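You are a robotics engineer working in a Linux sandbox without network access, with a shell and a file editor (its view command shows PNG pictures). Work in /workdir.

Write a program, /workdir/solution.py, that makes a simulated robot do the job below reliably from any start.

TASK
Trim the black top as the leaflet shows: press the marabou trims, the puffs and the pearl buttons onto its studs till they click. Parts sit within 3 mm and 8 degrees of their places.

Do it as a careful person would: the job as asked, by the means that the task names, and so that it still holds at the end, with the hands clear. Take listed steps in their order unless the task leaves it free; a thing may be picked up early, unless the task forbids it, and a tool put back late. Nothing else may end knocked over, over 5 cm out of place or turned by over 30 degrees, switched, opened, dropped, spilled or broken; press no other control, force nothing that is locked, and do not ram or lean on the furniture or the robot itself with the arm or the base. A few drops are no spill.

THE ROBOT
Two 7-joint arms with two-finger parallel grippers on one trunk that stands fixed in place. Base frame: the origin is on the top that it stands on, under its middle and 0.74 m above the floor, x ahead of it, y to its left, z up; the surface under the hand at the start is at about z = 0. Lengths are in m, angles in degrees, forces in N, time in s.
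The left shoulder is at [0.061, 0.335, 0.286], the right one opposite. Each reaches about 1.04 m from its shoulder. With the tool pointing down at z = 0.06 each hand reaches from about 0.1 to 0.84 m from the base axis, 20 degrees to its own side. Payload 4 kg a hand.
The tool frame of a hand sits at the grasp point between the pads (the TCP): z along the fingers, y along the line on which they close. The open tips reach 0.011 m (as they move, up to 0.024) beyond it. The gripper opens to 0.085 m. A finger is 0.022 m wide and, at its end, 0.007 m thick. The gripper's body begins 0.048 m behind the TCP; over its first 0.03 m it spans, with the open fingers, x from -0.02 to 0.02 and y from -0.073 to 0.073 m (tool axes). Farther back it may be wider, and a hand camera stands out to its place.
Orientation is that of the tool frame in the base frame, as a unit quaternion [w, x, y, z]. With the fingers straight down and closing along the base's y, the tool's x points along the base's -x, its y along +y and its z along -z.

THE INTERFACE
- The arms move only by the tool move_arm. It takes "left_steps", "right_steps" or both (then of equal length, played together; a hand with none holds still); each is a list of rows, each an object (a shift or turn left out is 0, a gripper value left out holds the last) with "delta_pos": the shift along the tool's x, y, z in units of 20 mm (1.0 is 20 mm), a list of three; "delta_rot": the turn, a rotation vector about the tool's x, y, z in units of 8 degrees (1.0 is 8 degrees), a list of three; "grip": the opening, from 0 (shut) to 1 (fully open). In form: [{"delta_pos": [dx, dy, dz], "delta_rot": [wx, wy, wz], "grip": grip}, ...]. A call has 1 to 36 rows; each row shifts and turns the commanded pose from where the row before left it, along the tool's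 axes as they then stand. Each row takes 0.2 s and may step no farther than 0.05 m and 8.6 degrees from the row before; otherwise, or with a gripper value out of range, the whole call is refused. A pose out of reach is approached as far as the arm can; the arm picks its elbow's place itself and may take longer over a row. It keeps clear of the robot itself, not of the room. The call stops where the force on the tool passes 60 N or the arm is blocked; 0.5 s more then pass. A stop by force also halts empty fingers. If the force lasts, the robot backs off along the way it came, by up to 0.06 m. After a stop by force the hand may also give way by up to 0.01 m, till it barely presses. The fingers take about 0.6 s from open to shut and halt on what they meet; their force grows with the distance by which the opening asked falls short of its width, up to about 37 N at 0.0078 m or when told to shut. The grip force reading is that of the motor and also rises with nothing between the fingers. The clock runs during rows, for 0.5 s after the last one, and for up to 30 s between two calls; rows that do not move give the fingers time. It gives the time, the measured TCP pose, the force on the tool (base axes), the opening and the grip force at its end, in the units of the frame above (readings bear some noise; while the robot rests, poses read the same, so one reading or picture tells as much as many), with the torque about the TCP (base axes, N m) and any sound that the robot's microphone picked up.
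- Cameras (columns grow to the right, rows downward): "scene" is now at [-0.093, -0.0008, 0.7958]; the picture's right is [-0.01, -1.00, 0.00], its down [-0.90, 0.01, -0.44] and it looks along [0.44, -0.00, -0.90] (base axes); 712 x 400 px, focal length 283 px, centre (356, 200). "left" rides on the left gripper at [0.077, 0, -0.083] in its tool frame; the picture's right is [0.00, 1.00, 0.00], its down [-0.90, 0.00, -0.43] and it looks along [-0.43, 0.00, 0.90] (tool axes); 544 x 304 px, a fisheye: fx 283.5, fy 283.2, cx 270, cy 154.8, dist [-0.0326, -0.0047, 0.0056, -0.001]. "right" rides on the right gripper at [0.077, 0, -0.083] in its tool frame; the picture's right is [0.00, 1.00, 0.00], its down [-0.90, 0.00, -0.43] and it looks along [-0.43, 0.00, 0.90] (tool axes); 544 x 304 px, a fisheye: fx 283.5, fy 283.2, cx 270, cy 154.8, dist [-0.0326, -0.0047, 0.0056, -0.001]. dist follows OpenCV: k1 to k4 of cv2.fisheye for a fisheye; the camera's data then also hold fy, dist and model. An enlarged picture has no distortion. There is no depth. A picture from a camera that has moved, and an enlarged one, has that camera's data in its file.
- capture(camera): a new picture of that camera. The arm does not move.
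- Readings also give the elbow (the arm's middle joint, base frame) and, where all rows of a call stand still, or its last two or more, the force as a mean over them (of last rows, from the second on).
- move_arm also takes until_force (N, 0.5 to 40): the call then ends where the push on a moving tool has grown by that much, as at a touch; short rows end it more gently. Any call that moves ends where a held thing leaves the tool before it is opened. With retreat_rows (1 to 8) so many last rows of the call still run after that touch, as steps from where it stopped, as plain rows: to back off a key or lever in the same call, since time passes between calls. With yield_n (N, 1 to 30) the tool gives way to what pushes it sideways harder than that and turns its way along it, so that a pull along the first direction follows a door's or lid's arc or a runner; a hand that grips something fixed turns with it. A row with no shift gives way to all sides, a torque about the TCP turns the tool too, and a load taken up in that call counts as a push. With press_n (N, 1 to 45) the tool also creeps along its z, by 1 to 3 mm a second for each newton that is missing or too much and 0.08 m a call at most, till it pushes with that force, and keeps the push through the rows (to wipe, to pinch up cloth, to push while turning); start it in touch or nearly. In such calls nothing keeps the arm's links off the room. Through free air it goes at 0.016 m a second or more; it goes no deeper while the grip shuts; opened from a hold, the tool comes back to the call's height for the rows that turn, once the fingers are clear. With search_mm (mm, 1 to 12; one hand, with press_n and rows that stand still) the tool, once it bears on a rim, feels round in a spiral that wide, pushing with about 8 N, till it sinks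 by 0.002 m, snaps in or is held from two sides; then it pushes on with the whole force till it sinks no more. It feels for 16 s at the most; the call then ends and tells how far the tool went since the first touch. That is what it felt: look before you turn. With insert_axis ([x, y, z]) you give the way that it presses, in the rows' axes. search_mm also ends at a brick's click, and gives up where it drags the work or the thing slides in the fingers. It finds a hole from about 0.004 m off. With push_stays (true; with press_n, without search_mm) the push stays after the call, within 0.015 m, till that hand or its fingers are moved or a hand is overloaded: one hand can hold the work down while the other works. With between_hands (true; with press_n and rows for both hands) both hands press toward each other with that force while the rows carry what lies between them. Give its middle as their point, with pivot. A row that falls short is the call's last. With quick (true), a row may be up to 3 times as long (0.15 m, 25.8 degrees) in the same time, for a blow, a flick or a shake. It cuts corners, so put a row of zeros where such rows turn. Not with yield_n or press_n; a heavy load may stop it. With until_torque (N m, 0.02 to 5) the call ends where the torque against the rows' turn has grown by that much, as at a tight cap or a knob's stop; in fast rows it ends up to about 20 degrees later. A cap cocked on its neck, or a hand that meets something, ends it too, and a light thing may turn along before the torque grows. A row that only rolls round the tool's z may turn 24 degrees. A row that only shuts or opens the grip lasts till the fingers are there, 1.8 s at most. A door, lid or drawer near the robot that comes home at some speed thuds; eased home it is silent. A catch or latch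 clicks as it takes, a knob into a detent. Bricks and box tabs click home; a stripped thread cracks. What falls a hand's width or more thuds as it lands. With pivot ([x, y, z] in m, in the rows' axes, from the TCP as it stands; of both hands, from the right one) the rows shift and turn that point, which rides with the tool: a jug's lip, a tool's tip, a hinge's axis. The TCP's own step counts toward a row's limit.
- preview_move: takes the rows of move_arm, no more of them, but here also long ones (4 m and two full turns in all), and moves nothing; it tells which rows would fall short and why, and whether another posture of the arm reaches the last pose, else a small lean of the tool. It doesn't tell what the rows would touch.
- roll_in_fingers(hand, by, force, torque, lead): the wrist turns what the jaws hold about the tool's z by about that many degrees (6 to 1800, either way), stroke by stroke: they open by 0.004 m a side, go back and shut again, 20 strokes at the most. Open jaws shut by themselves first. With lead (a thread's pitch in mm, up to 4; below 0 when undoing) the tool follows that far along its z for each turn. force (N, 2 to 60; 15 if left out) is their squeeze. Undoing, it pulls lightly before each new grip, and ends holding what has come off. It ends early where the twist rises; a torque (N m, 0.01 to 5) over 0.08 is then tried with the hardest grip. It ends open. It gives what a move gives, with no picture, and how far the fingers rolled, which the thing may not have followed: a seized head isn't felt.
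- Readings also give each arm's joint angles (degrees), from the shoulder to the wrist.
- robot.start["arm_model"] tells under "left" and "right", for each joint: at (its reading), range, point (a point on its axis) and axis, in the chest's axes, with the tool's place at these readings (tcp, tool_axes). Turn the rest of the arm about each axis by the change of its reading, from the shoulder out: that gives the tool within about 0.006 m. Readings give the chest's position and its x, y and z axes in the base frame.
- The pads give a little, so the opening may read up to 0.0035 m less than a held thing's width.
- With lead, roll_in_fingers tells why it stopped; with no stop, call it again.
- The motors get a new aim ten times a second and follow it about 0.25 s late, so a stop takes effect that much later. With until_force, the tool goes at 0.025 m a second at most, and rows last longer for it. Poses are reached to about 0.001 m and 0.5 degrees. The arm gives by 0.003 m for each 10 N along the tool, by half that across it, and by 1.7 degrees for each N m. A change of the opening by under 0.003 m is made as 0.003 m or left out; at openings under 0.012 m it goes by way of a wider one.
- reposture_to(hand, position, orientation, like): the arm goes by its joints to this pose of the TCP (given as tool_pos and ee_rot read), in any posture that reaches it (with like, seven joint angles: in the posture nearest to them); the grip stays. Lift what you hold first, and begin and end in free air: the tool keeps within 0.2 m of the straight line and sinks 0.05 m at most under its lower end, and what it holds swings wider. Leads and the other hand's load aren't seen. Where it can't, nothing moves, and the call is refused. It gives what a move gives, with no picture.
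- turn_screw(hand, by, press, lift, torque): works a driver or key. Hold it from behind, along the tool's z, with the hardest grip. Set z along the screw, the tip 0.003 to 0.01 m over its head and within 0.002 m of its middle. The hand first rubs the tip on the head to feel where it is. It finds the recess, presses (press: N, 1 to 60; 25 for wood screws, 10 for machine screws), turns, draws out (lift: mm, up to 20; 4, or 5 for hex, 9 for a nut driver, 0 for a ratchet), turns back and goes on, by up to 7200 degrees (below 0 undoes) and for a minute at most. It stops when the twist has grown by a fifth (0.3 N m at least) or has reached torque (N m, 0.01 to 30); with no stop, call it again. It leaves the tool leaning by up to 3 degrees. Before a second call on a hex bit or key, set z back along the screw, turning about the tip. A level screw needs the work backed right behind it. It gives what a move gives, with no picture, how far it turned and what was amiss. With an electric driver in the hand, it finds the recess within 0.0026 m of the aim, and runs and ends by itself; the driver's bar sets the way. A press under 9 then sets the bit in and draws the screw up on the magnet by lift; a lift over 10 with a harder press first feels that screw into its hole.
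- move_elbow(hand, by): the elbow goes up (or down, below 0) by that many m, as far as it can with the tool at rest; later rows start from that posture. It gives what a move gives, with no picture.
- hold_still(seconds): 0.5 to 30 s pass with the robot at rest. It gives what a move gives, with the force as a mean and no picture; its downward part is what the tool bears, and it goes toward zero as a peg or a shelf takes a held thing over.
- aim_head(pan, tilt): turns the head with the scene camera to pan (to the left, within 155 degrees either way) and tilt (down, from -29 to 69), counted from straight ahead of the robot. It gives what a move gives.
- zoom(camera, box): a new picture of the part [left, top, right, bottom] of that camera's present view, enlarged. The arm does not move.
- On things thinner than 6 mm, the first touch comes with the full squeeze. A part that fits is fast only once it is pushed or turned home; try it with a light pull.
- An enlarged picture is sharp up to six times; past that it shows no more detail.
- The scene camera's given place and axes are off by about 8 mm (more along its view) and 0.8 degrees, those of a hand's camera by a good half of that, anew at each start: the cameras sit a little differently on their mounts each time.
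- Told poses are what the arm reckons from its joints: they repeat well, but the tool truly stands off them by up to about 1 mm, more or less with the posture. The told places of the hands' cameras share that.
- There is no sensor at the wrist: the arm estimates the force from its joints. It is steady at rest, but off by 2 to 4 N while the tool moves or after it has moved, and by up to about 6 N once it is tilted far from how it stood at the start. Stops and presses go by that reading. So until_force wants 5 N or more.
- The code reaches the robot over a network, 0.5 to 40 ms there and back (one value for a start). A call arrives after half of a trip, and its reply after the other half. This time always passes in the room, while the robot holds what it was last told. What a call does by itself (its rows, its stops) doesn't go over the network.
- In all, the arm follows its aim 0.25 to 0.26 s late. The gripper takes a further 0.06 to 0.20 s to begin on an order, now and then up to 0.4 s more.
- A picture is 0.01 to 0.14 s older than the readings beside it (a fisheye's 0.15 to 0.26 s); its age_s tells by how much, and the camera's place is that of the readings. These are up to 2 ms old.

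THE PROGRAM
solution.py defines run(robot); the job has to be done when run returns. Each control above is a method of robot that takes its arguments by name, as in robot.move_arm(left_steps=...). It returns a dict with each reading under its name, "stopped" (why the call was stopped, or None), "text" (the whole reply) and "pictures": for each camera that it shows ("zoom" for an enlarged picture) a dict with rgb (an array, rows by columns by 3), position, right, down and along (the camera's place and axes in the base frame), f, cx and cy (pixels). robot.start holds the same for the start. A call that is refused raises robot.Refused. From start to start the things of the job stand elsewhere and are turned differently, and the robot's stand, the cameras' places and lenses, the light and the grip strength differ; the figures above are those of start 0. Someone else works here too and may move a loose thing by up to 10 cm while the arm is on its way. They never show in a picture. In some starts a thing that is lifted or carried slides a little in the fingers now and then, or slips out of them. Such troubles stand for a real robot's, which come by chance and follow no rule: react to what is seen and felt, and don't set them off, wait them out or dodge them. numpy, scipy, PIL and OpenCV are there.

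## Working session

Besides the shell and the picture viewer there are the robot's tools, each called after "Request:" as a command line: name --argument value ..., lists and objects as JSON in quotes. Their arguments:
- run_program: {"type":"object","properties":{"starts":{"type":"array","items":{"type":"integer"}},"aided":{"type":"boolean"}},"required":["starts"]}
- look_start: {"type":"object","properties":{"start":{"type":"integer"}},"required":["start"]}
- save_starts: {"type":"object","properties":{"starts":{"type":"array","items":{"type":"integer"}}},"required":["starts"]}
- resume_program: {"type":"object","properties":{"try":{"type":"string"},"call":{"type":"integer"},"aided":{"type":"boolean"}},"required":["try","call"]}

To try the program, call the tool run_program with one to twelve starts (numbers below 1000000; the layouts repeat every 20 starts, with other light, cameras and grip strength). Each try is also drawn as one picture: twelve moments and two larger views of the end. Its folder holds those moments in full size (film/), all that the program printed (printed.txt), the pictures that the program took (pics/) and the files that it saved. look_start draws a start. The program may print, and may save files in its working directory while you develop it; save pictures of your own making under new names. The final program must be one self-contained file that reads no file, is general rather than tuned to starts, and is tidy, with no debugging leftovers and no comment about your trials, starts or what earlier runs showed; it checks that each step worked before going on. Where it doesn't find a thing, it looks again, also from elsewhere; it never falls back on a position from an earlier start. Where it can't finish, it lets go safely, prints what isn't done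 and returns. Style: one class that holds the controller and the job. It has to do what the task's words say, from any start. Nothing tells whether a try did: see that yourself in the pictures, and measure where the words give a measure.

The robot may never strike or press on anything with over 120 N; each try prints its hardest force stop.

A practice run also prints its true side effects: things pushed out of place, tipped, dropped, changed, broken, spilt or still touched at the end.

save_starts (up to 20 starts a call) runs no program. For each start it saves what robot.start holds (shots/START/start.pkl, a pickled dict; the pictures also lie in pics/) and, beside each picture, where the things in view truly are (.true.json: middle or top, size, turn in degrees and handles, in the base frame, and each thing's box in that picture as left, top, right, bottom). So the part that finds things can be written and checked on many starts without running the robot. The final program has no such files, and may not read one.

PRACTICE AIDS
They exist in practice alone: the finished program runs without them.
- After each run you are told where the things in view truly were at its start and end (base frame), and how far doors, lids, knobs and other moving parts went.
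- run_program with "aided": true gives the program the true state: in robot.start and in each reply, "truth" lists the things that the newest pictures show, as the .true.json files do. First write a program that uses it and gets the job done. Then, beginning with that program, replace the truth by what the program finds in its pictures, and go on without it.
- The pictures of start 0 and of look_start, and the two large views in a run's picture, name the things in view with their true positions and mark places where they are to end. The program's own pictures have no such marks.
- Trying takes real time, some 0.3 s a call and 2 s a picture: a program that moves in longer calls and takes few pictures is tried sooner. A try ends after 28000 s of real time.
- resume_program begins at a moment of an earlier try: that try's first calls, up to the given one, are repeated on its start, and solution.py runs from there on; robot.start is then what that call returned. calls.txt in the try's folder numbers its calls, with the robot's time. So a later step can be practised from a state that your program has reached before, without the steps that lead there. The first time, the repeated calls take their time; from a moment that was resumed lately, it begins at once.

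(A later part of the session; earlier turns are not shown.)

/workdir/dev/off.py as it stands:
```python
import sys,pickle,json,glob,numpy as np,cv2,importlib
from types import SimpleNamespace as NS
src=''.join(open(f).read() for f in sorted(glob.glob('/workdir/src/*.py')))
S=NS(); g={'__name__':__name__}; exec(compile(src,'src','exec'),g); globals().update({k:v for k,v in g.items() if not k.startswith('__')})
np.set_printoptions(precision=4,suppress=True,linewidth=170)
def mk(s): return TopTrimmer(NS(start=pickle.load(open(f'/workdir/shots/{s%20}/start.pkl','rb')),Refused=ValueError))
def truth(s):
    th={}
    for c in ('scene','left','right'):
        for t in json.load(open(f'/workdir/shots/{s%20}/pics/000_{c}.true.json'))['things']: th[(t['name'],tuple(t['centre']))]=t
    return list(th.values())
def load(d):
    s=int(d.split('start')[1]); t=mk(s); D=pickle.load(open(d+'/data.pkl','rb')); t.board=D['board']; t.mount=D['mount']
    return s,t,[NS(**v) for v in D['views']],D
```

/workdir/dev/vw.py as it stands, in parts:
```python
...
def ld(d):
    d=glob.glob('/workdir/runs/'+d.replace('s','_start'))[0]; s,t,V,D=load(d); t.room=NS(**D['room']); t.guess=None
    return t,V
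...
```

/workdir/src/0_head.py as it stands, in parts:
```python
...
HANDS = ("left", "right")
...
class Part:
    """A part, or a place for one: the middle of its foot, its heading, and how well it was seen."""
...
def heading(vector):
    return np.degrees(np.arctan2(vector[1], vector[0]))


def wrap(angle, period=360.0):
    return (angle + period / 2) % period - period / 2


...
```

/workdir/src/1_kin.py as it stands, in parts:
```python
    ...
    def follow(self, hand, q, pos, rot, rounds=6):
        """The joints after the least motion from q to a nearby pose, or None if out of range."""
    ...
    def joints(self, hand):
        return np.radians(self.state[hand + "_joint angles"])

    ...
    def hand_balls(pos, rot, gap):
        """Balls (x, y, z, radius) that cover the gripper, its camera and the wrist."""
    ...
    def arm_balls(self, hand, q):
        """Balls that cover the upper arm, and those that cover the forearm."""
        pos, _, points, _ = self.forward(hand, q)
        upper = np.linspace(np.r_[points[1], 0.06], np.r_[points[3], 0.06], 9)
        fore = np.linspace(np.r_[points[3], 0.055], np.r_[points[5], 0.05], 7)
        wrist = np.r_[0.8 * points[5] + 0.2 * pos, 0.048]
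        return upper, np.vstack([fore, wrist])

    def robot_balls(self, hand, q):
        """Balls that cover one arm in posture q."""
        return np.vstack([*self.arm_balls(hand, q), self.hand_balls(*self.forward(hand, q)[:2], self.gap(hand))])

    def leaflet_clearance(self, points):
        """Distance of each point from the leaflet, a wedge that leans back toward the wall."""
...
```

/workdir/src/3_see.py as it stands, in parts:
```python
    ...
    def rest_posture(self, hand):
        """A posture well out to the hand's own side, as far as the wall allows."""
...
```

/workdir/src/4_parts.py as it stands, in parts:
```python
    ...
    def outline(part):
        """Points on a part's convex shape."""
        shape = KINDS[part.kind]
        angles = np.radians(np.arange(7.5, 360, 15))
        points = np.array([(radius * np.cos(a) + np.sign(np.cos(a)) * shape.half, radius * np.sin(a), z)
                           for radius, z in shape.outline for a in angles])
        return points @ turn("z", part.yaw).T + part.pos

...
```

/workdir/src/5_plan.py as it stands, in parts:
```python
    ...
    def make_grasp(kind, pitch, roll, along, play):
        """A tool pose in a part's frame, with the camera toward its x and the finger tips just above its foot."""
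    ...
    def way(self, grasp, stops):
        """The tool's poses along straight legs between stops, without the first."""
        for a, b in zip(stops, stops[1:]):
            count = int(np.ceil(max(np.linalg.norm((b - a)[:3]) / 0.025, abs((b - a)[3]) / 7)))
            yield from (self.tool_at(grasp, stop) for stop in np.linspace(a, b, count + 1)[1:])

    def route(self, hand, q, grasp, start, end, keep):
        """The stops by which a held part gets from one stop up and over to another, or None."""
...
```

```bash
cd /workdir; ls runs/ | tail -12; ls runs/013_start1 runs/013_start1/film; cat runs/013_start1/printed.txt | cut -c1-220 | head -150
```

```text
011_start1
011_start11
011_start3
012_start1
013_start0
013_start1
013_start11
013_start12
013_start14
013_start3
013_start7
013_start9
runs/013_start1:
calls.txt
data.pkl
film
film.png
pics
printed.txt
solution.py

runs/013_start1/film:
00_0s.png
01_61s.png
02_95s.png
03_155s.png
04_227s.png
05_355s.png
06_490s.png
07_713s.png
08_842s.png
09_1035s.png
10_1214s.png
11_1465s.png
[  38.3 s] left camera fitted to the studs within 0.13 mm
[  69.0 s] right camera fitted to the studs within 0.11 mm
[  76.7 s] button at [ 0.498 -0.292] to [0.391 0.199 0.024] right lean 0 keep 0.02
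      #14 truth button [0.499, -0.291, 0.007] in tool [-1. -1. 19.] yaw -173.0 tilt 0 z [0.0, 0.013]
      #15 truth button [0.499, -0.291, 0.007] in tool [-1. -1. 19.] yaw -173.0 tilt 0 z [0.0, 0.013]
      #16 truth button [0.367, 0.2, 0.055] in tool [-1. -0. 20.] yaw -174.0 tilt 1 z [0.049, 0.062]
[  96.4 s] ends [-0.   0.6] -> [-1.  -0.6] gap 0.0197
[  96.4 s] studs [11  8 12  1  2  3  4] [[0.2, 0.3], [0.2, 0.2], [0.1, 0.5], [0.1, 0.0], [0.1, 0.1], [0.0, 0.2], [0.1, 0.2]]
[ 102.5 s] touch off [-0.2  0.2  0.1]
[ 104.2 s] press 15 {'yield_n': 3}: [0.3912 0.2001 0.0495] F [-2.2, -3.6, 12.9] False
[ 105.9 s] press 25 {'yield_n': 3}: [0.3909 0.1995 0.0487] F [-2.4, -3.6, 23.7] True
[ 107.6 s] press 2 {'yield_n': 3}: [0.3909 0.1995 0.0488] F [1.0, 1.5, 3.5] False
[ 110.1 s] button at [ 0.369 -0.062] to [0.347 0.199 0.024] right lean 0 keep 0.02
      #18 truth button [0.371, -0.061, 0.007] in tool [-1. -1. 19.] yaw -103.0 tilt 0 z [0.0, 0.013]
      #19 truth button [0.371, -0.062, 0.007] in tool [-1. -0. 19.] yaw -103.0 tilt 0 z [0.0, 0.013]
      #20 truth button [0.322, 0.199, 0.056] in tool [-1. -0. 20.] yaw -103.0 tilt 0 z [0.049, 0.062]
[ 126.4 s] ends [-0.2  0.6] -> [-5.2 -1. ] gap 0.0201
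[ 126.4 s] studs [ 7  9 10 13  1  2  3] [[0.1, -0.1], [0.4, 0.3], [0.4, 0.4], [0.4, 0.0], [0.4, -0.1], [0.4, -0.0], [0.4, 0.3]]
[ 131.8 s] touch off [-1.5 -0.8  1.2]
[ 133.7 s] press 15 {'yield_n': 3}: [0.3484 0.2006 0.0496] F [-2.7, -2.0, 14.6] False
[ 135.4 s] press 25 {'yield_n': 3}: [0.3479 0.2005 0.0489] F [-3.3, -2.8, 23.0] True
[ 137.1 s] press 2 {'yield_n': 3}: [0.3479 0.2005 0.0489] F [-0.7, 2.0, 3.8] False
[ 139.6 s] button at [ 0.351 -0.135] to [0.304 0.2   0.024] right lean 0 keep 0.02
      #22 truth button [0.353, -0.134, 0.007] in tool [ 0. -1. 20.] yaw 85.0 tilt 0 z [0.0, 0.013]
      #23 truth button [0.354, -0.135, 0.007] in tool [ 0. -0. 20.] yaw 85.0 tilt 0 z [0.0, 0.013]
      #24 truth button [0.28, 0.2, 0.056] in tool [-1. -1. 20.] yaw 85.0 tilt 0 z [0.049, 0.062]
[ 156.4 s] ends [0.4 1.2] -> [-4.4  0.4] gap 0.0201
[ 156.4 s] studs [ 9 10 14] [[0.6, 0.3], [0.7, 0.3], [0.8, -0.1]]
[ 161.6 s] touch off [-1.3 -0.5  1. ]
[ 163.3 s] press 15 {'yield_n': 3}: [0.305  0.2004 0.0505] F [-3.7, -3.8, 12.3] False
[ 165.0 s] press 25 {'yield_n': 3}: [0.3048 0.2001 0.0504] F [-3.2, -5.5, 25.0] False
[ 166.8 s] press 35 {'yield_n': 3}: [0.3043 0.1996 0.0495] F [-1.3, -2.6, 34.7] True
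[ 168.5 s] press 2 {'yield_n': 3}: [0.3043 0.1998 0.0495] F [0.3, 3.8, 3.0] False
[ 170.9 s] white trim at [0.492 0.613] to [0.44  0.082 0.024] left lean 0 keep 0.02
      #26 truth u trim [0.488, 0.612, 0.01] in tool [-1.  1. 19.] yaw -87.0 tilt 0 z [0.0, 0.019]
      #27 truth u trim [0.489, 0.612, 0.01] in tool [-1. -0. 19.] yaw -88.0 tilt 0 z [0.0, 0.019]
      #28 truth u trim [0.415, 0.083, 0.056] in tool [-1.  1. 19.] yaw -90.0 tilt 1 z [0.046, 0.066]
[ 198.8 s] ends [-0.2  1. ] -> [0.8 0.2] gap 0.0221
[ 198.8 s] studs [ 7  8  0  3 15] [[0.1, -0.8], [0.2, -0.6], [0.0, -0.7], [0.1, -0.2], [0.2, -0.5]]
[ 204.2 s] touch off [-0.  -0.3  1.5]
[ 205.9 s] press 15 {'yield_n': 3}: [0.4408 0.0817 0.0528] F [-1.0, 0.4, 14.3] False
[ 207.7 s] press 25 {'yield_n': 3}: [0.4407 0.0817 0.0527] F [-1.9, -0.2, 25.1] False
[ 209.4 s] press 35 {'yield_n': 3}: [0.4406 0.0818 0.0518] F [-2.1, 1.5, 34.9] True
[ 211.1 s] press 2 {'yield_n': 3}: [0.4405 0.0818 0.0517] F [3.1, -2.3, 3.0] False
[ 227.6 s] white trim at [0.197 0.481] to [0.441 0.199 0.024] left lean 17 keep 0.02
      #33 truth u trim [0.197, 0.482, 0.01] in tool [-4.  0. 18.] yaw -94.0 tilt 0 z [0.0, 0.019]
      #34 truth u trim [0.197, 0.482, 0.01] in tool [-4.  0. 18.] yaw -94.0 tilt 0 z [0.0, 0.019]
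      #35 truth u trim [0.416, 0.201, 0.061] in tool [-4.  1. 18.] yaw -90.0 tilt 0 z [0.051, 0.07]
      #35 truth button [0.39, 0.2, 0.029] in tool [-12.  27.  49.] yaw -174.0 tilt 0 z [0.023, 0.036]
[ 243.6 s] ends [ 0.4 -1.2] -> [ 0.6 -2.2] gap 0.0221
[ 243.6 s] studs [ 9 10  2 15] [[0.2, -0.3], [0.2, -0.3], [-0.2, -0.3], [-0.1, -0.3]]
[ 249.2 s] touch off [0.4 0.  0.1]
[ 250.9 s] press 15 {'yield_n': 3}: [0.441  0.2008 0.0523] F [-0.6, 2.1, 15.4] False
[ 252.6 s] press 25 {'yield_n': 3}: [0.4406 0.2009 0.0512] F [-1.1, 0.5, 24.1] True
[ 254.3 s] press 2 {'yield_n': 3}: [0.4406 0.2009 0.0512] F [4.1, 0.6, 3.2] False
[ 300.1 s] white trim at [0.656 0.48 ] to [0.458 0.559 0.   ] left lean 32 keep 0.02
      #43 truth u trim [0.655, 0.481, 0.01] in tool [ 0.  1. 26.] yaw 0.0 tilt 0 z [0.0, 0.019]
      #44 truth u trim [0.656, 0.478, 0.01] in tool [-1. -1. 28.] yaw 1.0 tilt 4 z [0.0, 0.02]
[ 337.8 s] white trim at [0.458 0.559] to [0.441 0.316 0.024] left lean 0 keep 0.02
      #46 truth u trim [0.457, 0.558, 0.01] in tool [ 0.  1. 19.] yaw 180.0 tilt 0 z [0.0, 0.019]
      #47 truth u trim [0.457, 0.558, 0.01] in tool [ 0.  1. 19.] yaw 180.0 tilt 0 z [0.0, 0.019]
      #48 truth u trim [0.417, 0.314, 0.06] in tool [ 1.  0. 19.] yaw 90.0 tilt 0 z [0.05, 0.07]
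[ 356.1 s] ends [-0.2  0.6] -> [nan 2.8] gap 0.0221
[ 356.1 s] studs [11] [[-0.1, -0.3]]
[ 358.2 s] something is in the way above the studs
      #49 truth u trim [0.418, 0.315, 0.06] in tool [ 2.  0. 19.] yaw 90.0 tilt 0 z [0.05, 0.07]
[ 360.1 s] ends [-0.2  0.6] -> [2.  2.8] gap 0.0221
[ 360.1 s] studs [11] [[0.1, -0.5]]
[ 362.1 s] something is in the way above the studs
[ 363.1 s] the white trim goes back for a new grip
[ 371.9 s] white trim at [0.457 0.559] to [0.441 0.316 0.024] left lean 0 keep 0.02
      #51 truth u trim [0.458, 0.559, 0.01] in tool [ 1. -1. 18.] yaw -180.0 tilt 0 z [0.0, 0.019]
      #52 truth u trim [0.458, 0.558, 0.01] in tool [ 1.  0. 18.] yaw 180.0 tilt 0 z [0.0, 0.019]
      #53 truth u trim [0.417, 0.315, 0.06] in tool [ 1.  0. 19.] yaw 90.0 tilt 0 z [0.05, 0.07]
[ 386.0 s] ends [-0.4  0. ] -> [1.2 1.8] gap 0.0221
[ 386.0 s] studs [11] [[-0.1, -0.4]]
[ 387.9 s] something is in the way above the studs
      #54 truth u trim [0.416, 0.316, 0.06] in tool [ 0.  1. 19.] yaw 90.0 tilt 0 z [0.05, 0.07]
[ 389.9 s] ends [-0.4  0. ] -> [1.2 1.6] gap 0.0221
[ 389.9 s] studs [11] [[-0.2, -0.2]]
[ 391.8 s] something is in the way above the studs
[ 392.7 s] the white trim goes back for a new grip
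[ 401.7 s] white trim at [0.457 0.558] to [0.441 0.316 0.024] left lean 0 keep 0.02
      #56 truth u trim [0.459, 0.557, 0.01] in tool [ 1. -1. 19.] yaw -180.0 tilt 0 z [0.0, 0.019]
      #57 truth u trim [0.459, 0.556, 0.01] in tool [ 1.  0. 19.] yaw 180.0 tilt 0 z [0.0, 0.019]
      #58 truth u trim [0.416, 0.315, 0.06] in tool [ 0.  1. 19.] yaw 89.0 tilt 1 z [0.05, 0.07]
[ 415.8 s] ends [-0.6  0.8] -> [5.2 3.2] gap 0.0221
[ 415.8 s] studs [11] [[-0.3, -0.2]]
[ 417.7 s] something is in the way above the studs
      #59 truth u trim [0.417, 0.315, 0.059] in tool [ 1.  0. 20.] yaw 90.0 tilt 1 z [0.049, 0.069]
[ 419.6 s] ends [-0.6  0.8] -> [nan 3.4] gap 0.0221
[ 419.6 s] studs [11] [[-0.1, -0.3]]
[ 421.7 s] something is in the way above the studs
[ 422.6 s] the white trim goes back for a new grip
[ 432.1 s] white trim at [0.458 0.556] to [0.441 0.316 0.024] left lean 0 keep 0.02
      #61 truth u trim [0.459, 0.556, 0.01] in tool [ 0. -1. 18.] yaw -180.0 tilt 0 z [0.0, 0.019]
      #62 truth u trim [0.459, 0.555, 0.01] in tool [ 0.  0. 18.] yaw 179.0 tilt 0 z [0.0, 0.019]
      #63 truth u trim [0.417, 0.315, 0.06] in tool [ 1.  1. 18.] yaw 90.0 tilt 0 z [0.05, 0.07]
[ 446.2 s] ends [-0.8 -0.4] -> [5.4 0.8] gap 0.0221
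[ 446.2 s] studs [11] [[-0.1, -0.4]]
[ 448.2 s] something is in the way above the studs
      #64 truth u trim [0.416, 0.316, 0.06] in tool [ 1.  0. 18.] yaw 90.0 tilt 0 z [0.05, 0.07]
[ 450.1 s] ends [-0.8 -0.4] -> [1.4 0.4] gap 0.0221
[ 450.1 s] studs [11] [[-0.4, -0.1]]
[ 452.1 s] something is in the way above the studs
[ 453.0 s] the white trim goes back for a new grip
[ 461.8 s] white trim at [0.459 0.555] to [0.441 0.316 0.024] left lean 0 keep 0.02
      #66 truth u trim [0.46, 0.555, 0.01] in tool [-0. -1. 19.] yaw 180.0 tilt 0 z [0.0, 0.019]
      #67 truth u trim [0.46, 0.554, 0.01] in tool [ 0.  0. 18.] yaw 179.0 tilt 0 z [0.0, 0.019]
      #68 truth u trim [0.416, 0.316, 0.06] in tool [ 0.  1. 19.] yaw 90.0 tilt 0 z [0.05, 0.07]
[ 476.0 s] ends [-1.  0.] -> [nan 2.2] gap 0.0221
[ 476.0 s] studs [11] [[-0.2, -0.4]]
[ 478.0 s] something is in the way above the studs
      #69 truth u trim [0.416, 0.316, 0.059] in tool [ 1.  1. 19.] yaw 90.0 tilt 0 z [0.05, 0.069]
[ 480.0 s] ends [-1.  0.] -> [nan 1.8] gap 0.0221
[ 480.0 s] studs [11] [[0.0, -0.2]]
[ 481.9 s] something is in the way above the studs
[ 482.8 s] the white trim goes back for a new grip
[ 491.6 s] white trim at [0.46  0.554] to [0.441 0.316 0.024] left lean 0 keep 0.02
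      #71 truth u trim [0.46, 0.553, 0.01] in tool [ 0. -1. 18.] yaw 179.0 tilt 0 z [0.0, 0.019]
      #72 truth u trim [0.46, 0.552, 0.01] in tool [ 0.  0. 18.] yaw 179.0 tilt 0 z [0.0, 0.019]
      #73 truth u trim [0.416, 0.316, 0.06] in tool [ 0.  0. 18.] yaw 90.0 tilt 0 z [0.05, 0.069]
[ 505.8 s] ends [-1.2 -1.2] -> [5.6 1.2] gap 0.0221
[ 505.8 s] studs [11] [[0.6, -0.1]]
[ 507.9 s] something is in the way above the studs
      #74 truth u trim [0.416, 0.315, 0.06] in tool [ 0.  0. 18.] yaw 90.0 tilt 0 z [0.05, 0.069]
[ 509.8 s] ends [-1.2 -1.2] -> [5.2 1. ] gap 0.0221
[ 509.8 s] studs [11] [[-0.3, -0.2]]
[ 511.9 s] something is in the way above the studs
[ 512.8 s] the white trim goes back for a new grip
[ 521.6 s] white trim at [0.46  0.552] to [0.441 0.316 0.024] left lean 0 keep 0.02
      #76 truth u trim [0.46, 0.552, 0.01] in tool [-0. -0. 18.] yaw 179.0 tilt 0 z [0.0, 0.019]
      #77 truth u trim [0.46, 0.551, 0.01] in tool [-0.  1. 18.] yaw 179.0 tilt 0 z [0.0, 0.019]
      #78 truth u trim [0.416, 0.316, 0.059] in tool [ 1.  1. 19.] yaw 90.0 tilt 0 z [0.05, 0.069]
[ 535.8 s] ends [-1.2 -0.4] -> [5.  1.8] gap 0.0221
[ 535.8 s] studs [11] [[-0.1, -0.7]]
[ 538.0 s] something is in the way above the studs
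      #79 truth u trim [0.416, 0.316, 0.06] in tool [-0.  1. 19.] yaw 90.0 tilt 0 z [0.05, 0.069]
[ 540.1 s] ends [-1.2 -0.4] -> [nan  1.] gap 0.0221
[ 540.1 s] studs [11] [[-0.1, -0.3]]
[ 542.2 s] something is in the way above the studs
[ 543.1 s] the white trim goes back for a new grip
[ 552.1 s] white trim at [0.461 0.552] to [0.441 0.316 0.024] left lean 0 keep 0.02
      #81 truth u trim [0.46, 0.551, 0.01] in tool [ 0.  1. 19.] yaw 179.0 tilt 0 z [0.0, 0.019]
      #82 truth u trim [0.46, 0.551, 0.01] in tool [ 0.  1. 19.] yaw 179.0 tilt 0 z [0.0, 0.019]
      #83 truth u trim [0.416, 0.314, 0.059] in tool [ 2.  1. 19.] yaw 90.0 tilt 1 z [0.049, 0.069]
[ 566.5 s] ends [0.2 1.6] -> [nan  4.] gap 0.0221
[ 566.5 s] studs [11] [[-0.0, -0.5]]
[ 568.5 s] something is in the way above the studs
      #84 truth u trim [0.417, 0.315, 0.059] in tool [ 1.  0. 19.] yaw 90.0 tilt 1 z [0.049, 0.069]
```

View /workdir/runs/013_start1/film.png

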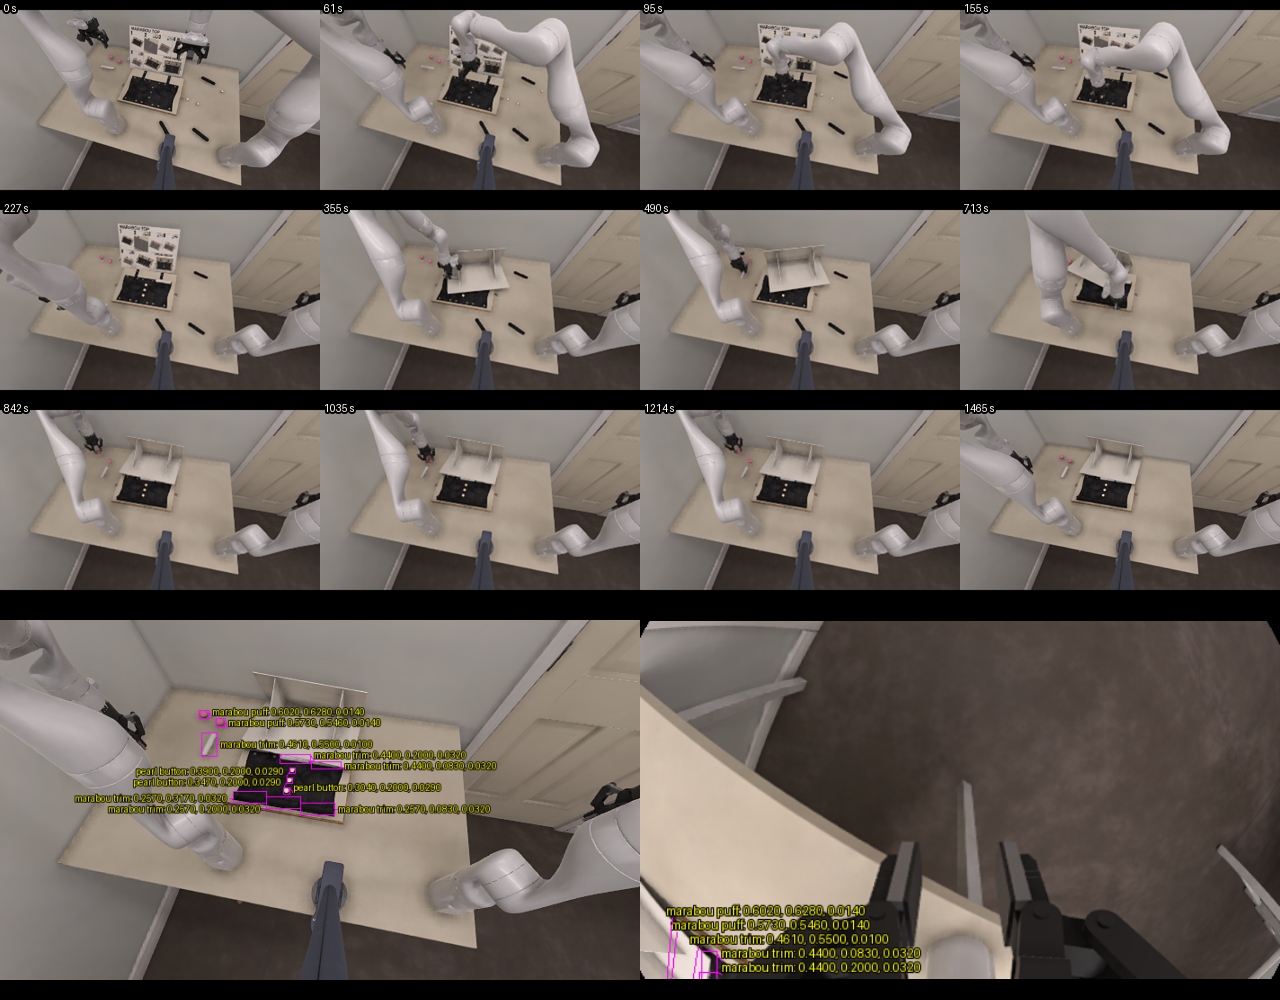

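```bash
cd /workdir; cat dev/vw.py; python3 - <<'E'
import pickle
d=pickle.load(open('runs/013_start1/data.pkl','rb'))
import numpy as np
np.set_printoptions(precision=3,suppress=True)
print(d['room'],d['board'])
for i,v in enumerate(d['views'][35:49],35):
    lf=[(x['centre'],x['tilt'],x['yaw']) for x in v['truth'] or [] if 'leaf' in x['name']]
    print(i,v['camera'],v['t'],v['tools']['left'][0],np.degrees(v['joints']['left']).round(),lf)
E
awk '$0 ~ /./' runs/013_start1/calls.txt | cut -c1-200 | sed -n 175,260p
```

```text
# vw.py cols size run:index ... : contact sheet of logged views with masks
from off import *
def ld(d):
    d=glob.glob('/workdir/runs/'+d.replace('s','_start'))[0]; s,t,V,D=load(d); t.room=NS(**D['room']); t.guess=None
    return t,V
if __name__=='__main__':
    cols,size=int(sys.argv[1]),int(sys.argv[2]); ims=[]; C={}
    for a in sys.argv[3:]:
        d,idx=a.split(':')
        if d not in C:
            C[d]=ld(d)
        t,V=C[d]
        for i in idx.split(','):
            m=i.endswith('m'); v=V[int(i.rstrip('m'))]; im=v.rgb[...,::-1].copy()
            if m:
                for u in V[1:7]: t.read_colours(u)
                t.read_colours(v); h=v.hidden|v.board; im[h]=im[h]*0.6+[60,0,0]
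                for k,c in zip(v.masks,[(0,255,255),(255,255,0),(0,0,255),(255,0,255)]): im[v.masks[k]&~v.hidden]=im[v.masks[k]&~v.hidden]*.5+np.array(c)*.5
                print(d,i,[(p.kind,p.pos[:2].round(4).tolist(),round(p.yaw),round(p.whole,2),round(p.misfit*1e3,1)) for p in t.find_parts(v)])
            k=size/max(im.shape[:2]); im=cv2.resize(im,None,fx=k,fy=k,interpolation=cv2.INTER_AREA); o=np.zeros((size,size,3),'u1'); o[:im.shape[0],:im.shape[1]]=im[:size,:size]
            cv2.putText(o,f'{d}:{i}',(3,12),0,.4,(0,0,255)); ims.append(o)
    ims+=[ims[0]*0]*(-len(ims)%cols)
    cv2.imwrite('/workdir/v/a.png',np.vstack([np.hstack(ims[i:i+cols]) for i in range(0,len(ims),cols)]))
{'leaflet': array([0.638, 0.229, 1.867]), 'back': np.float64(0.7454076703289464), 'left': np.float64(0.8416805627334977)} [ 0.367  0.199 -0.133]
35 left 243.6 [0.417 0.202 0.08 ] [ -8.  31. -19. 122. -16.  27.  96.] [([0.637, 0.229, 0.133], 0, -88.0)]
36 scene 262.5 [0.249 0.6   0.236] [-52.   8.   4. 112.  -1.  60.   1.] []
37 scene 262.5 [0.249 0.6   0.236] [-52.   8.   4. 112.  -1.  60.   1.] []
38 left 272.0 [0.1   0.489 0.221] [-79.  -8.   7. 132.  -5.  64. 148.] []
39 right 287.4 [0.25  0.6   0.236] [-54.   8.   2. 112.  -0.  60.   1.] []
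40 left 296.0 [0.16  0.661 0.221] [-72.   5.   4. 120.  -4.  46.  18.] []
41 left 300.1 [0.619 0.497 0.22 ] [-24.  36.  -6.  72.  -5.  65.  51.] [([0.637, 0.229, 0.133], 0, -88.0)]
42 left 319.7 [0.656 0.536 0.097] [ -34.   71.  -10.   32.  -19.   94. -149.] [([0.637, 0.229, 0.133], 0, -88.0)]
43 left 324.1 [0.655 0.494 0.033] [ -33.   70.  -11.   46.  -18.   80. -148.] [([0.637, 0.229, 0.133], 0, -88.0)]
44 left 326.1 [0.655 0.494 0.033] [ -33.   70.  -11.   46.  -18.   80. -148.] [([0.637, 0.229, 0.133], 0, -88.0)]
45 left 344.7 [0.458 0.559 0.103] [-31.  34.  -2. 101.   1.  45.  29.] [([0.464, 0.202, 0.058], 107, -82.0)]
46 left 349.1 [0.457 0.559 0.029] [-31.  42.  -1. 104.   1.  34.  29.] [([0.464, 0.202, 0.058], 107, -82.0)]
47 left 351.3 [0.457 0.559 0.029] [-31.  42.  -1. 104.   1.  34.  29.] [([0.464, 0.202, 0.058], 107, -82.0)]
48 left 356.1 [0.417 0.316 0.079] [-16.  30. -25. 121.  23.  33.  65.] [([0.478, 0.141, 0.056], 111, -71.0)]
175 318.7 s reposture_to
176 319.7 s hold_still
177 319.7 s zoom
178 320.8 s move_arm
179 323.1 s move_arm
180 324.1 s hold_still
181 324.1 s zoom
182 325.1 s move_arm
183 326.1 s hold_still
184 326.1 s zoom
185 332.3 s move_arm
186 333.1 s move_arm
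187 335.8 s move_arm
188 336.7 s move_arm
189 337.8 s move_arm
190 338.8 s move_arm
191 343.7 s reposture_to
192 344.7 s hold_still
193 344.7 s zoom
194 345.7 s move_arm
195 348.1 s move_arm
196 349.1 s hold_still
197 349.1 s zoom
198 350.3 s move_arm
199 351.3 s hold_still
200 351.3 s zoom
201 355.1 s move_arm
202 356.1 s hold_still
203 356.1 s zoom
204 357.1 s move_arm
205 358.2 s move_arm
206 359.1 s move_arm
207 360.1 s hold_still
208 360.1 s zoom
209 361.1 s move_arm
210 362.1 s move_arm
211 363.1 s move_arm
212 366.4 s move_arm
213 367.1 s move_arm
214 369.8 s move_arm
215 370.7 s move_arm
216 371.9 s move_arm
217 372.8 s move_arm
218 373.6 s reposture_to
219 374.6 s hold_still
220 374.6 s zoom
221 375.6 s move_arm
222 377.9 s move_arm
223 378.9 s hold_still
224 378.9 s zoom
225 380.1 s move_arm
226 381.1 s hold_still
227 381.2 s zoom
228 385.0 s move_arm
229 386.0 s hold_still
230 386.0 s zoom
231 386.9 s move_arm
232 387.9 s move_arm
233 388.9 s move_arm
234 389.9 s hold_still
235 389.9 s zoom
236 390.7 s move_arm
237 391.8 s move_arm
238 392.7 s move_arm
239 396.0 s move_arm
240 396.7 s move_arm
241 399.5 s move_arm
242 400.4 s move_arm
243 401.7 s move_arm
244 402.6 s move_arm
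245 403.4 s reposture_to
246 404.4 s hold_still
247 404.4 s zoom
248 405.4 s move_arm
249 407.7 s move_arm
250 408.7 s hold_still
251 408.7 s zoom
252 409.9 s move_arm
253 410.9 s hold_still
254 411.0 s zoom
255 414.8 s move_arm
256 415.8 s hold_still
257 415.8 s zoom
258 416.6 s move_arm
259 417.7 s move_arm
260 418.6 s move_arm
```

```bash
cd /workdir; python3 dev/vw.py 4 400 013s1:36,37,38,39,40,41,42,43,44,45,46,47
```

```text
(no output)
```

View /workdir/v/a.png

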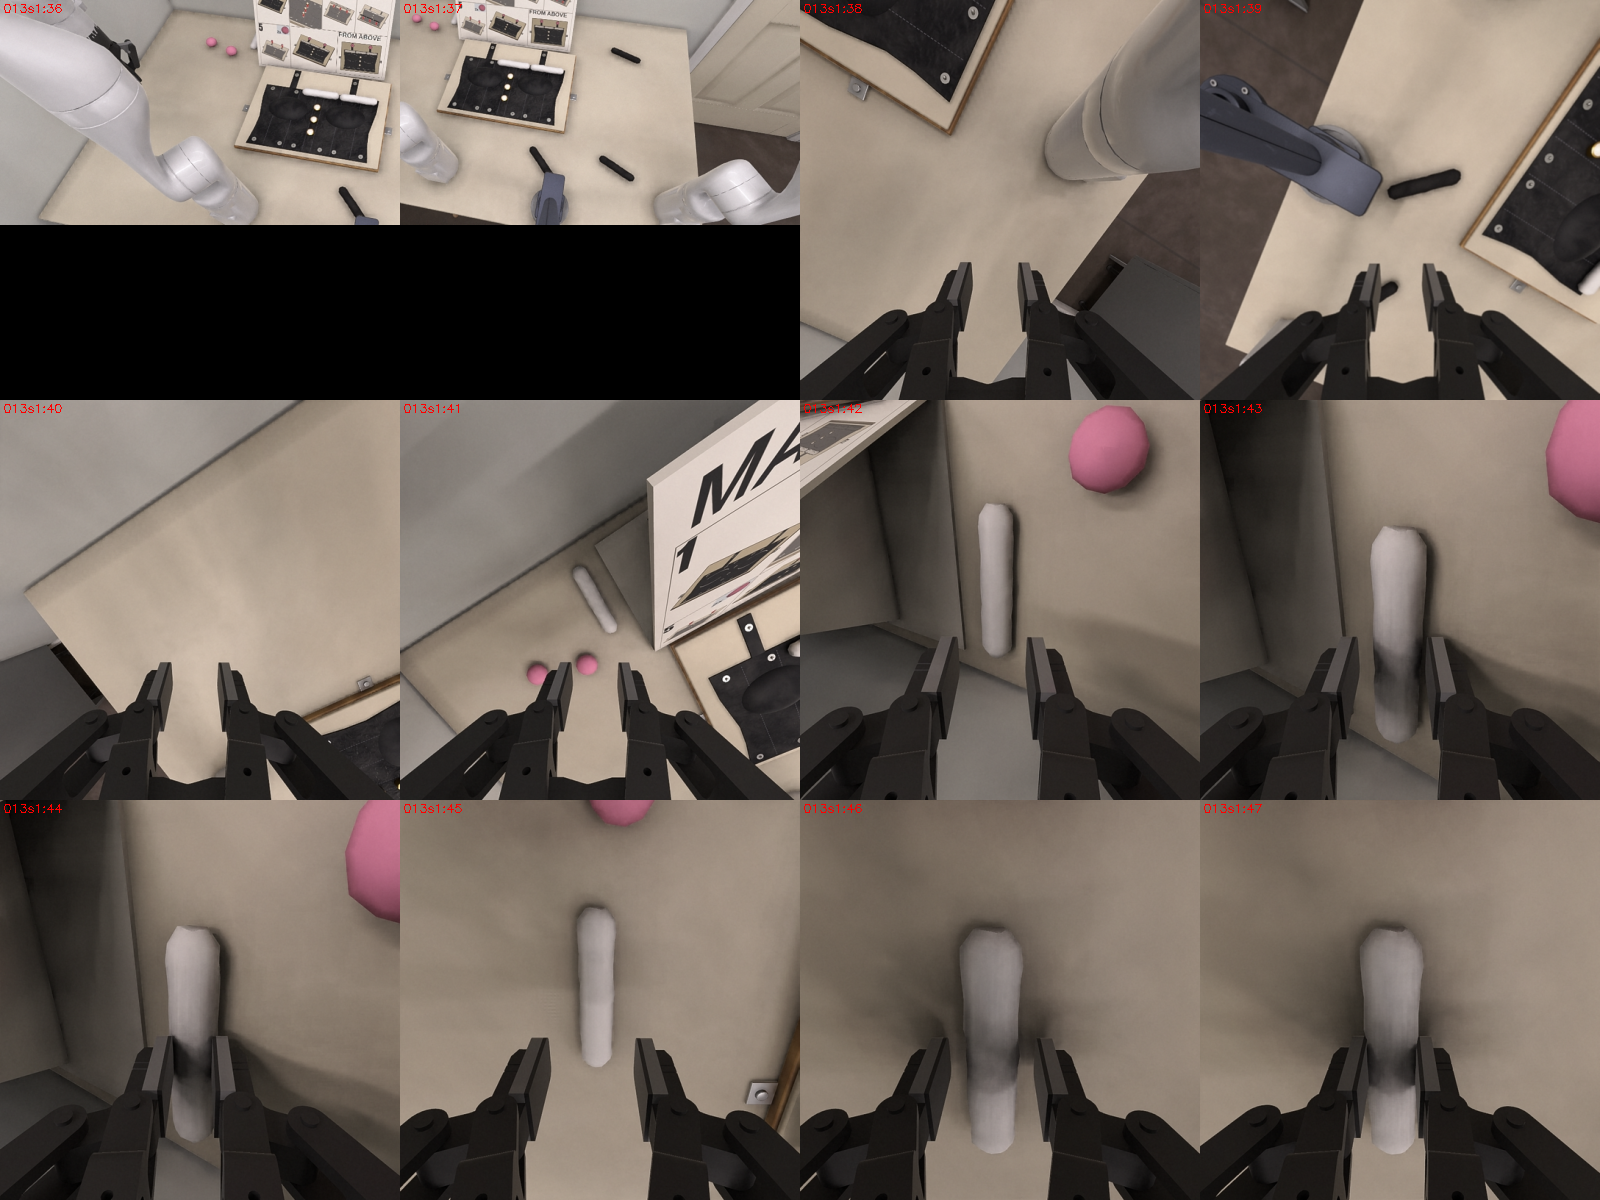

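```bash
cd /workdir; cat dev/off.py; cat dev/t6.py; cat dev/aid_4.py; cat dev/sum.py; grep -n "" runs/013_start1/calls.txt | head -5; ls runs/013_start1/pics | head; ls runs/013_start1/pics | wc -l
```

```text
import sys,pickle,json,glob,numpy as np,cv2,importlib
from types import SimpleNamespace as NS
src=''.join(open(f).read() for f in sorted(glob.glob('/workdir/src/*.py')))
S=NS(); g={'__name__':__name__}; exec(compile(src,'src','exec'),g); globals().update({k:v for k,v in g.items() if not k.startswith('__')})
np.set_printoptions(precision=4,suppress=True,linewidth=170)
def mk(s): return TopTrimmer(NS(start=pickle.load(open(f'/workdir/shots/{s%20}/start.pkl','rb')),Refused=ValueError))
def truth(s):
    th={}
    for c in ('scene','left','right'):
        for t in json.load(open(f'/workdir/shots/{s%20}/pics/000_{c}.true.json'))['things']: th[(t['name'],tuple(t['centre']))]=t
    return list(th.values())
def load(d):
    s=int(d.split('start')[1]); t=mk(s); D=pickle.load(open(d+'/data.pkl','rb')); t.board=D['board']; t.mount=D['mount']
    return s,t,[NS(**v) for v in D['views']],D
# offline planning check on true layouts
from off import *
import time,sys
from multiprocessing import Pool
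def setup(s,seed=0):
    t=mk(s); T=truth(s); L=[x for x in T if 'leaf' in x['name']][0]
    bx=min((.266,.316,.366),key=lambda b:abs(L['centre'][0]-.275-b)); by=round(L['centre'][1]/.05+1e-9)*.05
    t.scene_view=t.make_view('scene',t.robot.start['pictures']['scene']); b=t.spot_top(t.scene_view); by=round(b[1]/.05)*.05
    t.board=np.array([bx,by,0.]); t.room=NS(leaflet=np.r_[L['centre'][:2],L['yaw']+90],back=bx+.378,left=by+.644)
    t.out_of_sight=lambda p:np.zeros(len(p))
    for x in T:
        if x is L or 'top' in x['name'].split()[-1]: continue
        k='button' if 'button' in x['name'] else 'puff' if 'puff' in x['name'] else 'white trim' if x['centre'][1]>by else 'black trim'
        t.parts.append(Part(k,np.r_[x['centre'][:2],0],x['yaw'] if 'trim' in k else 0.))
    t.resting={h:t.robot_balls(h,t.rest_posture(h)) for h in HANDS}
    if seed:
        r=np.random.default_rng(seed*100+s)
        for p in t.parts:
            for _ in range(50):
                a=r.uniform(0,6.3); q=Part(p.kind,p.pos+r.uniform(.04,.1)*np.array([np.cos(a),np.sin(a),0]),p.yaw+r.uniform(-30,30)*('trim' in p.kind))
                o=t.outline(q); o[:,2]=.006
                if t.on_table(o,.01).all() and t.room_clearance(o).min()>.02 and t.ground_clearance(np.c_[o+UP*.01,np.zeros(len(o))],p)>.012: p.pos,p.yaw=q.pos,q.yaw; break
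    return t
def one(a):
    s,seed=a; t=setup(s,seed); out=f'{s} n={len(t.parts)} b={t.board[:2]} '; worst=0
    for kind,pl in PLACES.items():
        for xy in pl:
            place=Part(kind,t.from_board(xy,SEAT_Z),90. if 'trim' in kind else 0.)
            t.places.append(place)
            for tries in range(5):
                c=[p for p in t.parts if p.kind==kind]
                if not c: out+=' ?'; break
                t0=time.time(); P=t.make_plan(c,place); worst=max(worst,time.time()-t0)
                if not P: out+=f' FAIL({kind},{[(p.pos[:2].round(3).tolist(),round(p.yaw)) for p in c]})'; break
                e=Rotation.from_matrix(pointing_down(0).T@P.grasp.rot).as_euler('YXZ',degrees=True).round().astype(int)
                out+=f' {kind[0:2]}{P.hand[0].upper()}{e[0] or ""}'+(f'r{e[1]}' if e[1] else '')+('!' if P.keep<.01 else '')
                t.parts.remove(P.part)
                if P.target is place: t.placed.append(place); break
                t.parts.append(P.target); out+='>'
    return out+f' {worst:.1f}s'
if __name__=='__main__':
    seed=int(sys.argv[1]) if len(sys.argv)>1 else 0
    with Pool(2) as p:
        for o in p.imap(one,[(s,seed) for s in range(20)]): print(o,flush=True)
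def run(robot):
    import time
    t=TopTrimmer.__new__(TopTrimmer); t.robot=robot; t.state=robot.start; h='right'; np.set_printoptions(precision=4,suppress=True)
    p0,R=t.pose(h); down=(R.T@-UP).tolist()
    def s(tag): print(tag,((t.pose(h)[0]-p0)*1000).round(1),np.degrees(cv2.Rodrigues(t.pose(h)[1]@R.T)[0].ravel()).round(1),t.state[h+'_wrist_force'],t.state[h+'_ft_torque'],t.state['t'],'snap' in t.state['text'],(t.state['stopped'] or '')[:80])
    s('start')
    t.play(h,[{}]*4,press_n=15,insert_axis=down); s('press15')
    t.call('hold_still',seconds=0.5); s('hold')
    t.call('hold_still',seconds=0.5); s('hold')
    t.play(h,[{}]); s('zero row')
    t.play(h,[{}]); s('zero row')
    try:
        for f in (15,20,25,30,35,40,45):
            t.play(h,[{}]*6,press_n=f,insert_axis=down,yield_n=3); s(f'yield {f}')
            if 'snap' in t.state['text']: break
    except robot.Refused as e: print('refused',e)
    t.call('hold_still',seconds=0.5); s('hold')
    t.set_gap(h,0.028); s('open')
    t.withdraw(h); s('up')
# sum.py RUN: short summary of the logs
import sys,glob,re
for d in sorted(glob.glob(f'/workdir/runs/{sys.argv[1]}_start*'),key=lambda d:int(d.split('start')[1])):
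    L=open(d+'/printed.txt').read().split('\n'); print('##',d.split('/')[-1])
    for l in L:
        if l.strip() and not re.search(r'truth|\] press|\] studs|\] touch|\] ends|fitted|====|\] (button|puff|white trim|black trim) at|since the first touch',l): print('  ',l[:230])
1:1 0.1 s zoom
2:2 8.3 s reposture_to
3:3 15.7 s reposture_to
4:4 22.2 s reposture_to
5:5 23.2 s hold_still
000_left.json
000_left.png
000_right.json
000_right.png
000_scene.json
000_scene.png
001_zoom.json
001_zoom.png
009_zoom.json
009_zoom.png
410
```

```bash
cd /workdir/dev; cat > t7.py <<'E'
from vw import *
t,V=ld('013s1')
v=V[44]; t.state=dict(t.state); h='left'
for hh in HANDS: t.state[hh+'_joint angles']=np.degrees(v.joints[hh])
t.resting={h:t.robot_balls(h,t.rest_posture(h)) for h in HANDS}
pos,rot,gap=v.tools[h]
for roll in (32,-32):
  for yaw in (0,180):
    g=t.make_grasp('white trim',0,roll,0,0.008); f=rot@g.rot.T
    if f[2,2]>.99: G=g; print(roll,heading(f[:,0]))
g=G; f=rot@g.rot.T; p=pos-f@g.pos; q=v.joints[h]
wound=-np.degrees(q[0]+q[6]); y0=wound+wrap(heading(f[:,0])-wound); print(p,y0)
for y1 in (y0,y0-180,y0+180):
    stops=t.route(h,q,g,np.r_[p[:2],0,y0],np.r_[.458,.559,.05,y1],0.012)
    print(y1,stops)
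    if not stops: continue
    qq=q
    for pos,rot in t.way(g,stops):
        qq=t.follow(h,qq,pos,rot); f=rot@g.rot.T; part=Part('white trim',pos-f@g.pos,heading(f[:,0]))
        hb=t.hand_balls(pos,rot,.022); ab=np.vstack(t.arm_balls(h,qq))
        print(pos,np.degrees(qq).round(),[round(float(x)*1000) for x in ((t.leaflet_clearance(hb[:,:3])-hb[:,3]).min(),(t.leaflet_clearance(ab[:,:3])-ab[:,3]).min(),t.leaflet_clearance(t.outline(part)).min())])
E
python3 t7.py
```

```text
32 -178.94564783064789
32 -178.94564783064789
[0.6552 0.4784 0.0001] 181.05435216935211
181.05435216935211 [array([  0.6552,   0.4784,   0.    , 181.0544]), array([  0.6552,   0.4784,   0.05  , 181.0544]), array([  0.5566,   0.5187,   0.05  , 181.0544]), array([  0.5566,   0.5187,   0.05  , 181.0544]), array([  0.458 ,   0.559 ,   0.05  , 181.0544])]
[0.655 0.494 0.058] [ -33.   68.  -11.   46.  -18.   82. -149.] [22, 139, 27]
[0.655 0.494 0.083] [ -33.   66.  -11.   45.  -18.   84. -150.] [22, 141, 27]
[0.6352 0.5021 0.083 ] [ -35.   64.  -11.   50.  -18.   82. -148.] [30, 154, 36]
[0.6155 0.5101 0.083 ] [ -37.   62.  -11.   55.  -18.   80. -146.] [39, 167, 45]
[0.5958 0.5182 0.083 ] [ -38.   60.  -12.   59.  -18.   78. -144.] [48, 181, 53]
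[0.5761 0.5263 0.083 ] [ -40.   59.  -12.   63.  -17.   77. -142.] [58, 196, 62]
[0.5563 0.5343 0.083 ] [ -42.   57.  -12.   66.  -17.   76. -140.] [71, 211, 71]
[0.5366 0.5424 0.083 ] [ -44.   56.  -11.   69.  -17.   75. -138.] [83, 227, 80]
[0.5169 0.5504 0.083 ] [ -46.   55.  -11.   72.  -16.   74. -136.] [97, 243, 88]
[0.4972 0.5585 0.083 ] [ -48.   54.  -11.   74.  -16.   74. -134.] [113, 260, 98]
[0.4774 0.5666 0.083 ] [ -50.   53.  -11.   77.  -16.   73. -132.] [130, 277, 111]
[0.4577 0.5746 0.083 ] [ -52.   52.  -11.   79.  -15.   73. -130.] [147, 294, 125]
1.0543521693521143 [array([  0.6552,   0.4784,   0.    , 181.0544]), array([  0.6552,   0.4784,   0.05  , 181.0544]), array([ 0.4177,  0.4793,  0.05  , 91.0544]), array([ 0.4177,  0.4793,  0.05  , 91.0544]), array([0.458 , 0.559 , 0.05  , 1.0544])]
[0.655 0.494 0.058] [ -33.   68.  -11.   46.  -18.   82. -149.] [22, 139, 27]
[0.655 0.494 0.083] [ -33.   66.  -11.   45.  -18.   84. -150.] [22, 141, 27]
[0.6386 0.494  0.083 ] [ -33.   67.  -12.   44.  -16.   88. -145.] [21, 141, 23]
[0.6222 0.4938 0.083 ] [ -32.   67.  -12.   44.  -14.   90. -139.] [21, 139, 18]
[0.6057 0.4933 0.083 ] [ -32.   67.  -12.   44.  -11.   93. -134.] [22, 134, 13]
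[0.5892 0.4926 0.083 ] [ -31.   67.  -13.   45.   -8.   94. -128.] [24, 128, 9]
[0.5725 0.4918 0.083 ] [ -31.   66.  -13.   47.   -5.   95. -123.] [29, 120, 5]
[0.5558 0.4907 0.083 ] [ -30.   65.  -13.   49.   -3.   95. -118.] [37, 111, 2]
[0.5389 0.4894 0.083 ] [ -29.   64.  -14.   52.    0.   95. -113.] [49, 102, 2]
[0.5218 0.488  0.083 ] [ -29.   62.  -14.   56.    3.   94. -108.] [55, 92, 17]
[0.5045 0.4865 0.083 ] [ -28.   60.  -15.   60.    7.   92. -103.] [59, 83, 37]
[0.4871 0.4849 0.083 ] [-28.  58. -15.  65.  10.  90. -99.] [61, 76, 57]
[0.4694 0.4832 0.083 ] [-27.  56. -16.  70.  13.  88. -95.] [59, 72, 77]
[0.4515 0.4814 0.083 ] [-26.  54. -17.  75.  16.  85. -92.] [61, 70, 97]
[0.4334 0.4796 0.083 ] [-26.  52. -18.  81.  19.  82. -89.] [68, 74, 118]
[0.4364 0.4838 0.083 ] [-24.  52. -18.  81.  22.  82. -85.] [65, 68, 120]
[0.4392 0.4881 0.083 ] [-23.  52. -19.  82.  26.  81. -82.] [62, 66, 123]
[0.4417 0.4924 0.083 ] [-23.  51. -20.  84.  29.  80. -78.] [60, 68, 126]
[0.4441 0.4968 0.083 ] [-22.  51. -21.  85.  32.  78. -75.] [60, 73, 129]
[0.4462 0.5013 0.083 ] [-21.  50. -21.  88.  36.  77. -72.] [61, 79, 133]
[0.4482 0.5059 0.083 ] [-21.  49. -22.  90.  39.  75. -69.] [62, 86, 134]
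[0.45   0.5107 0.083 ] [-21.  48. -23.  93.  43.  72. -66.] [60, 94, 132]
[0.4516 0.5156 0.083 ] [-21.  47. -23.  96.  46.  69. -63.] [62, 103, 130]
[0.4531 0.5208 0.083 ] [-21.  45. -24. 100.  50.  67. -60.] [65, 114, 129]
[0.4545 0.5261 0.083 ] [-22.  44. -24. 103.  54.  63. -58.] [70, 125, 127]
[0.4558 0.5316 0.083 ] [-22.  43. -25. 107.  59.  60. -55.] [67, 137, 126]
[0.4571 0.5374 0.083 ] [-23.  42. -25. 110.  63.  56. -53.] [65, 149, 125]
[0.4583 0.5434 0.083 ] [-24.  40. -25. 114.  68.  53. -51.] [65, 162, 125]
361.0543521693521 None
```

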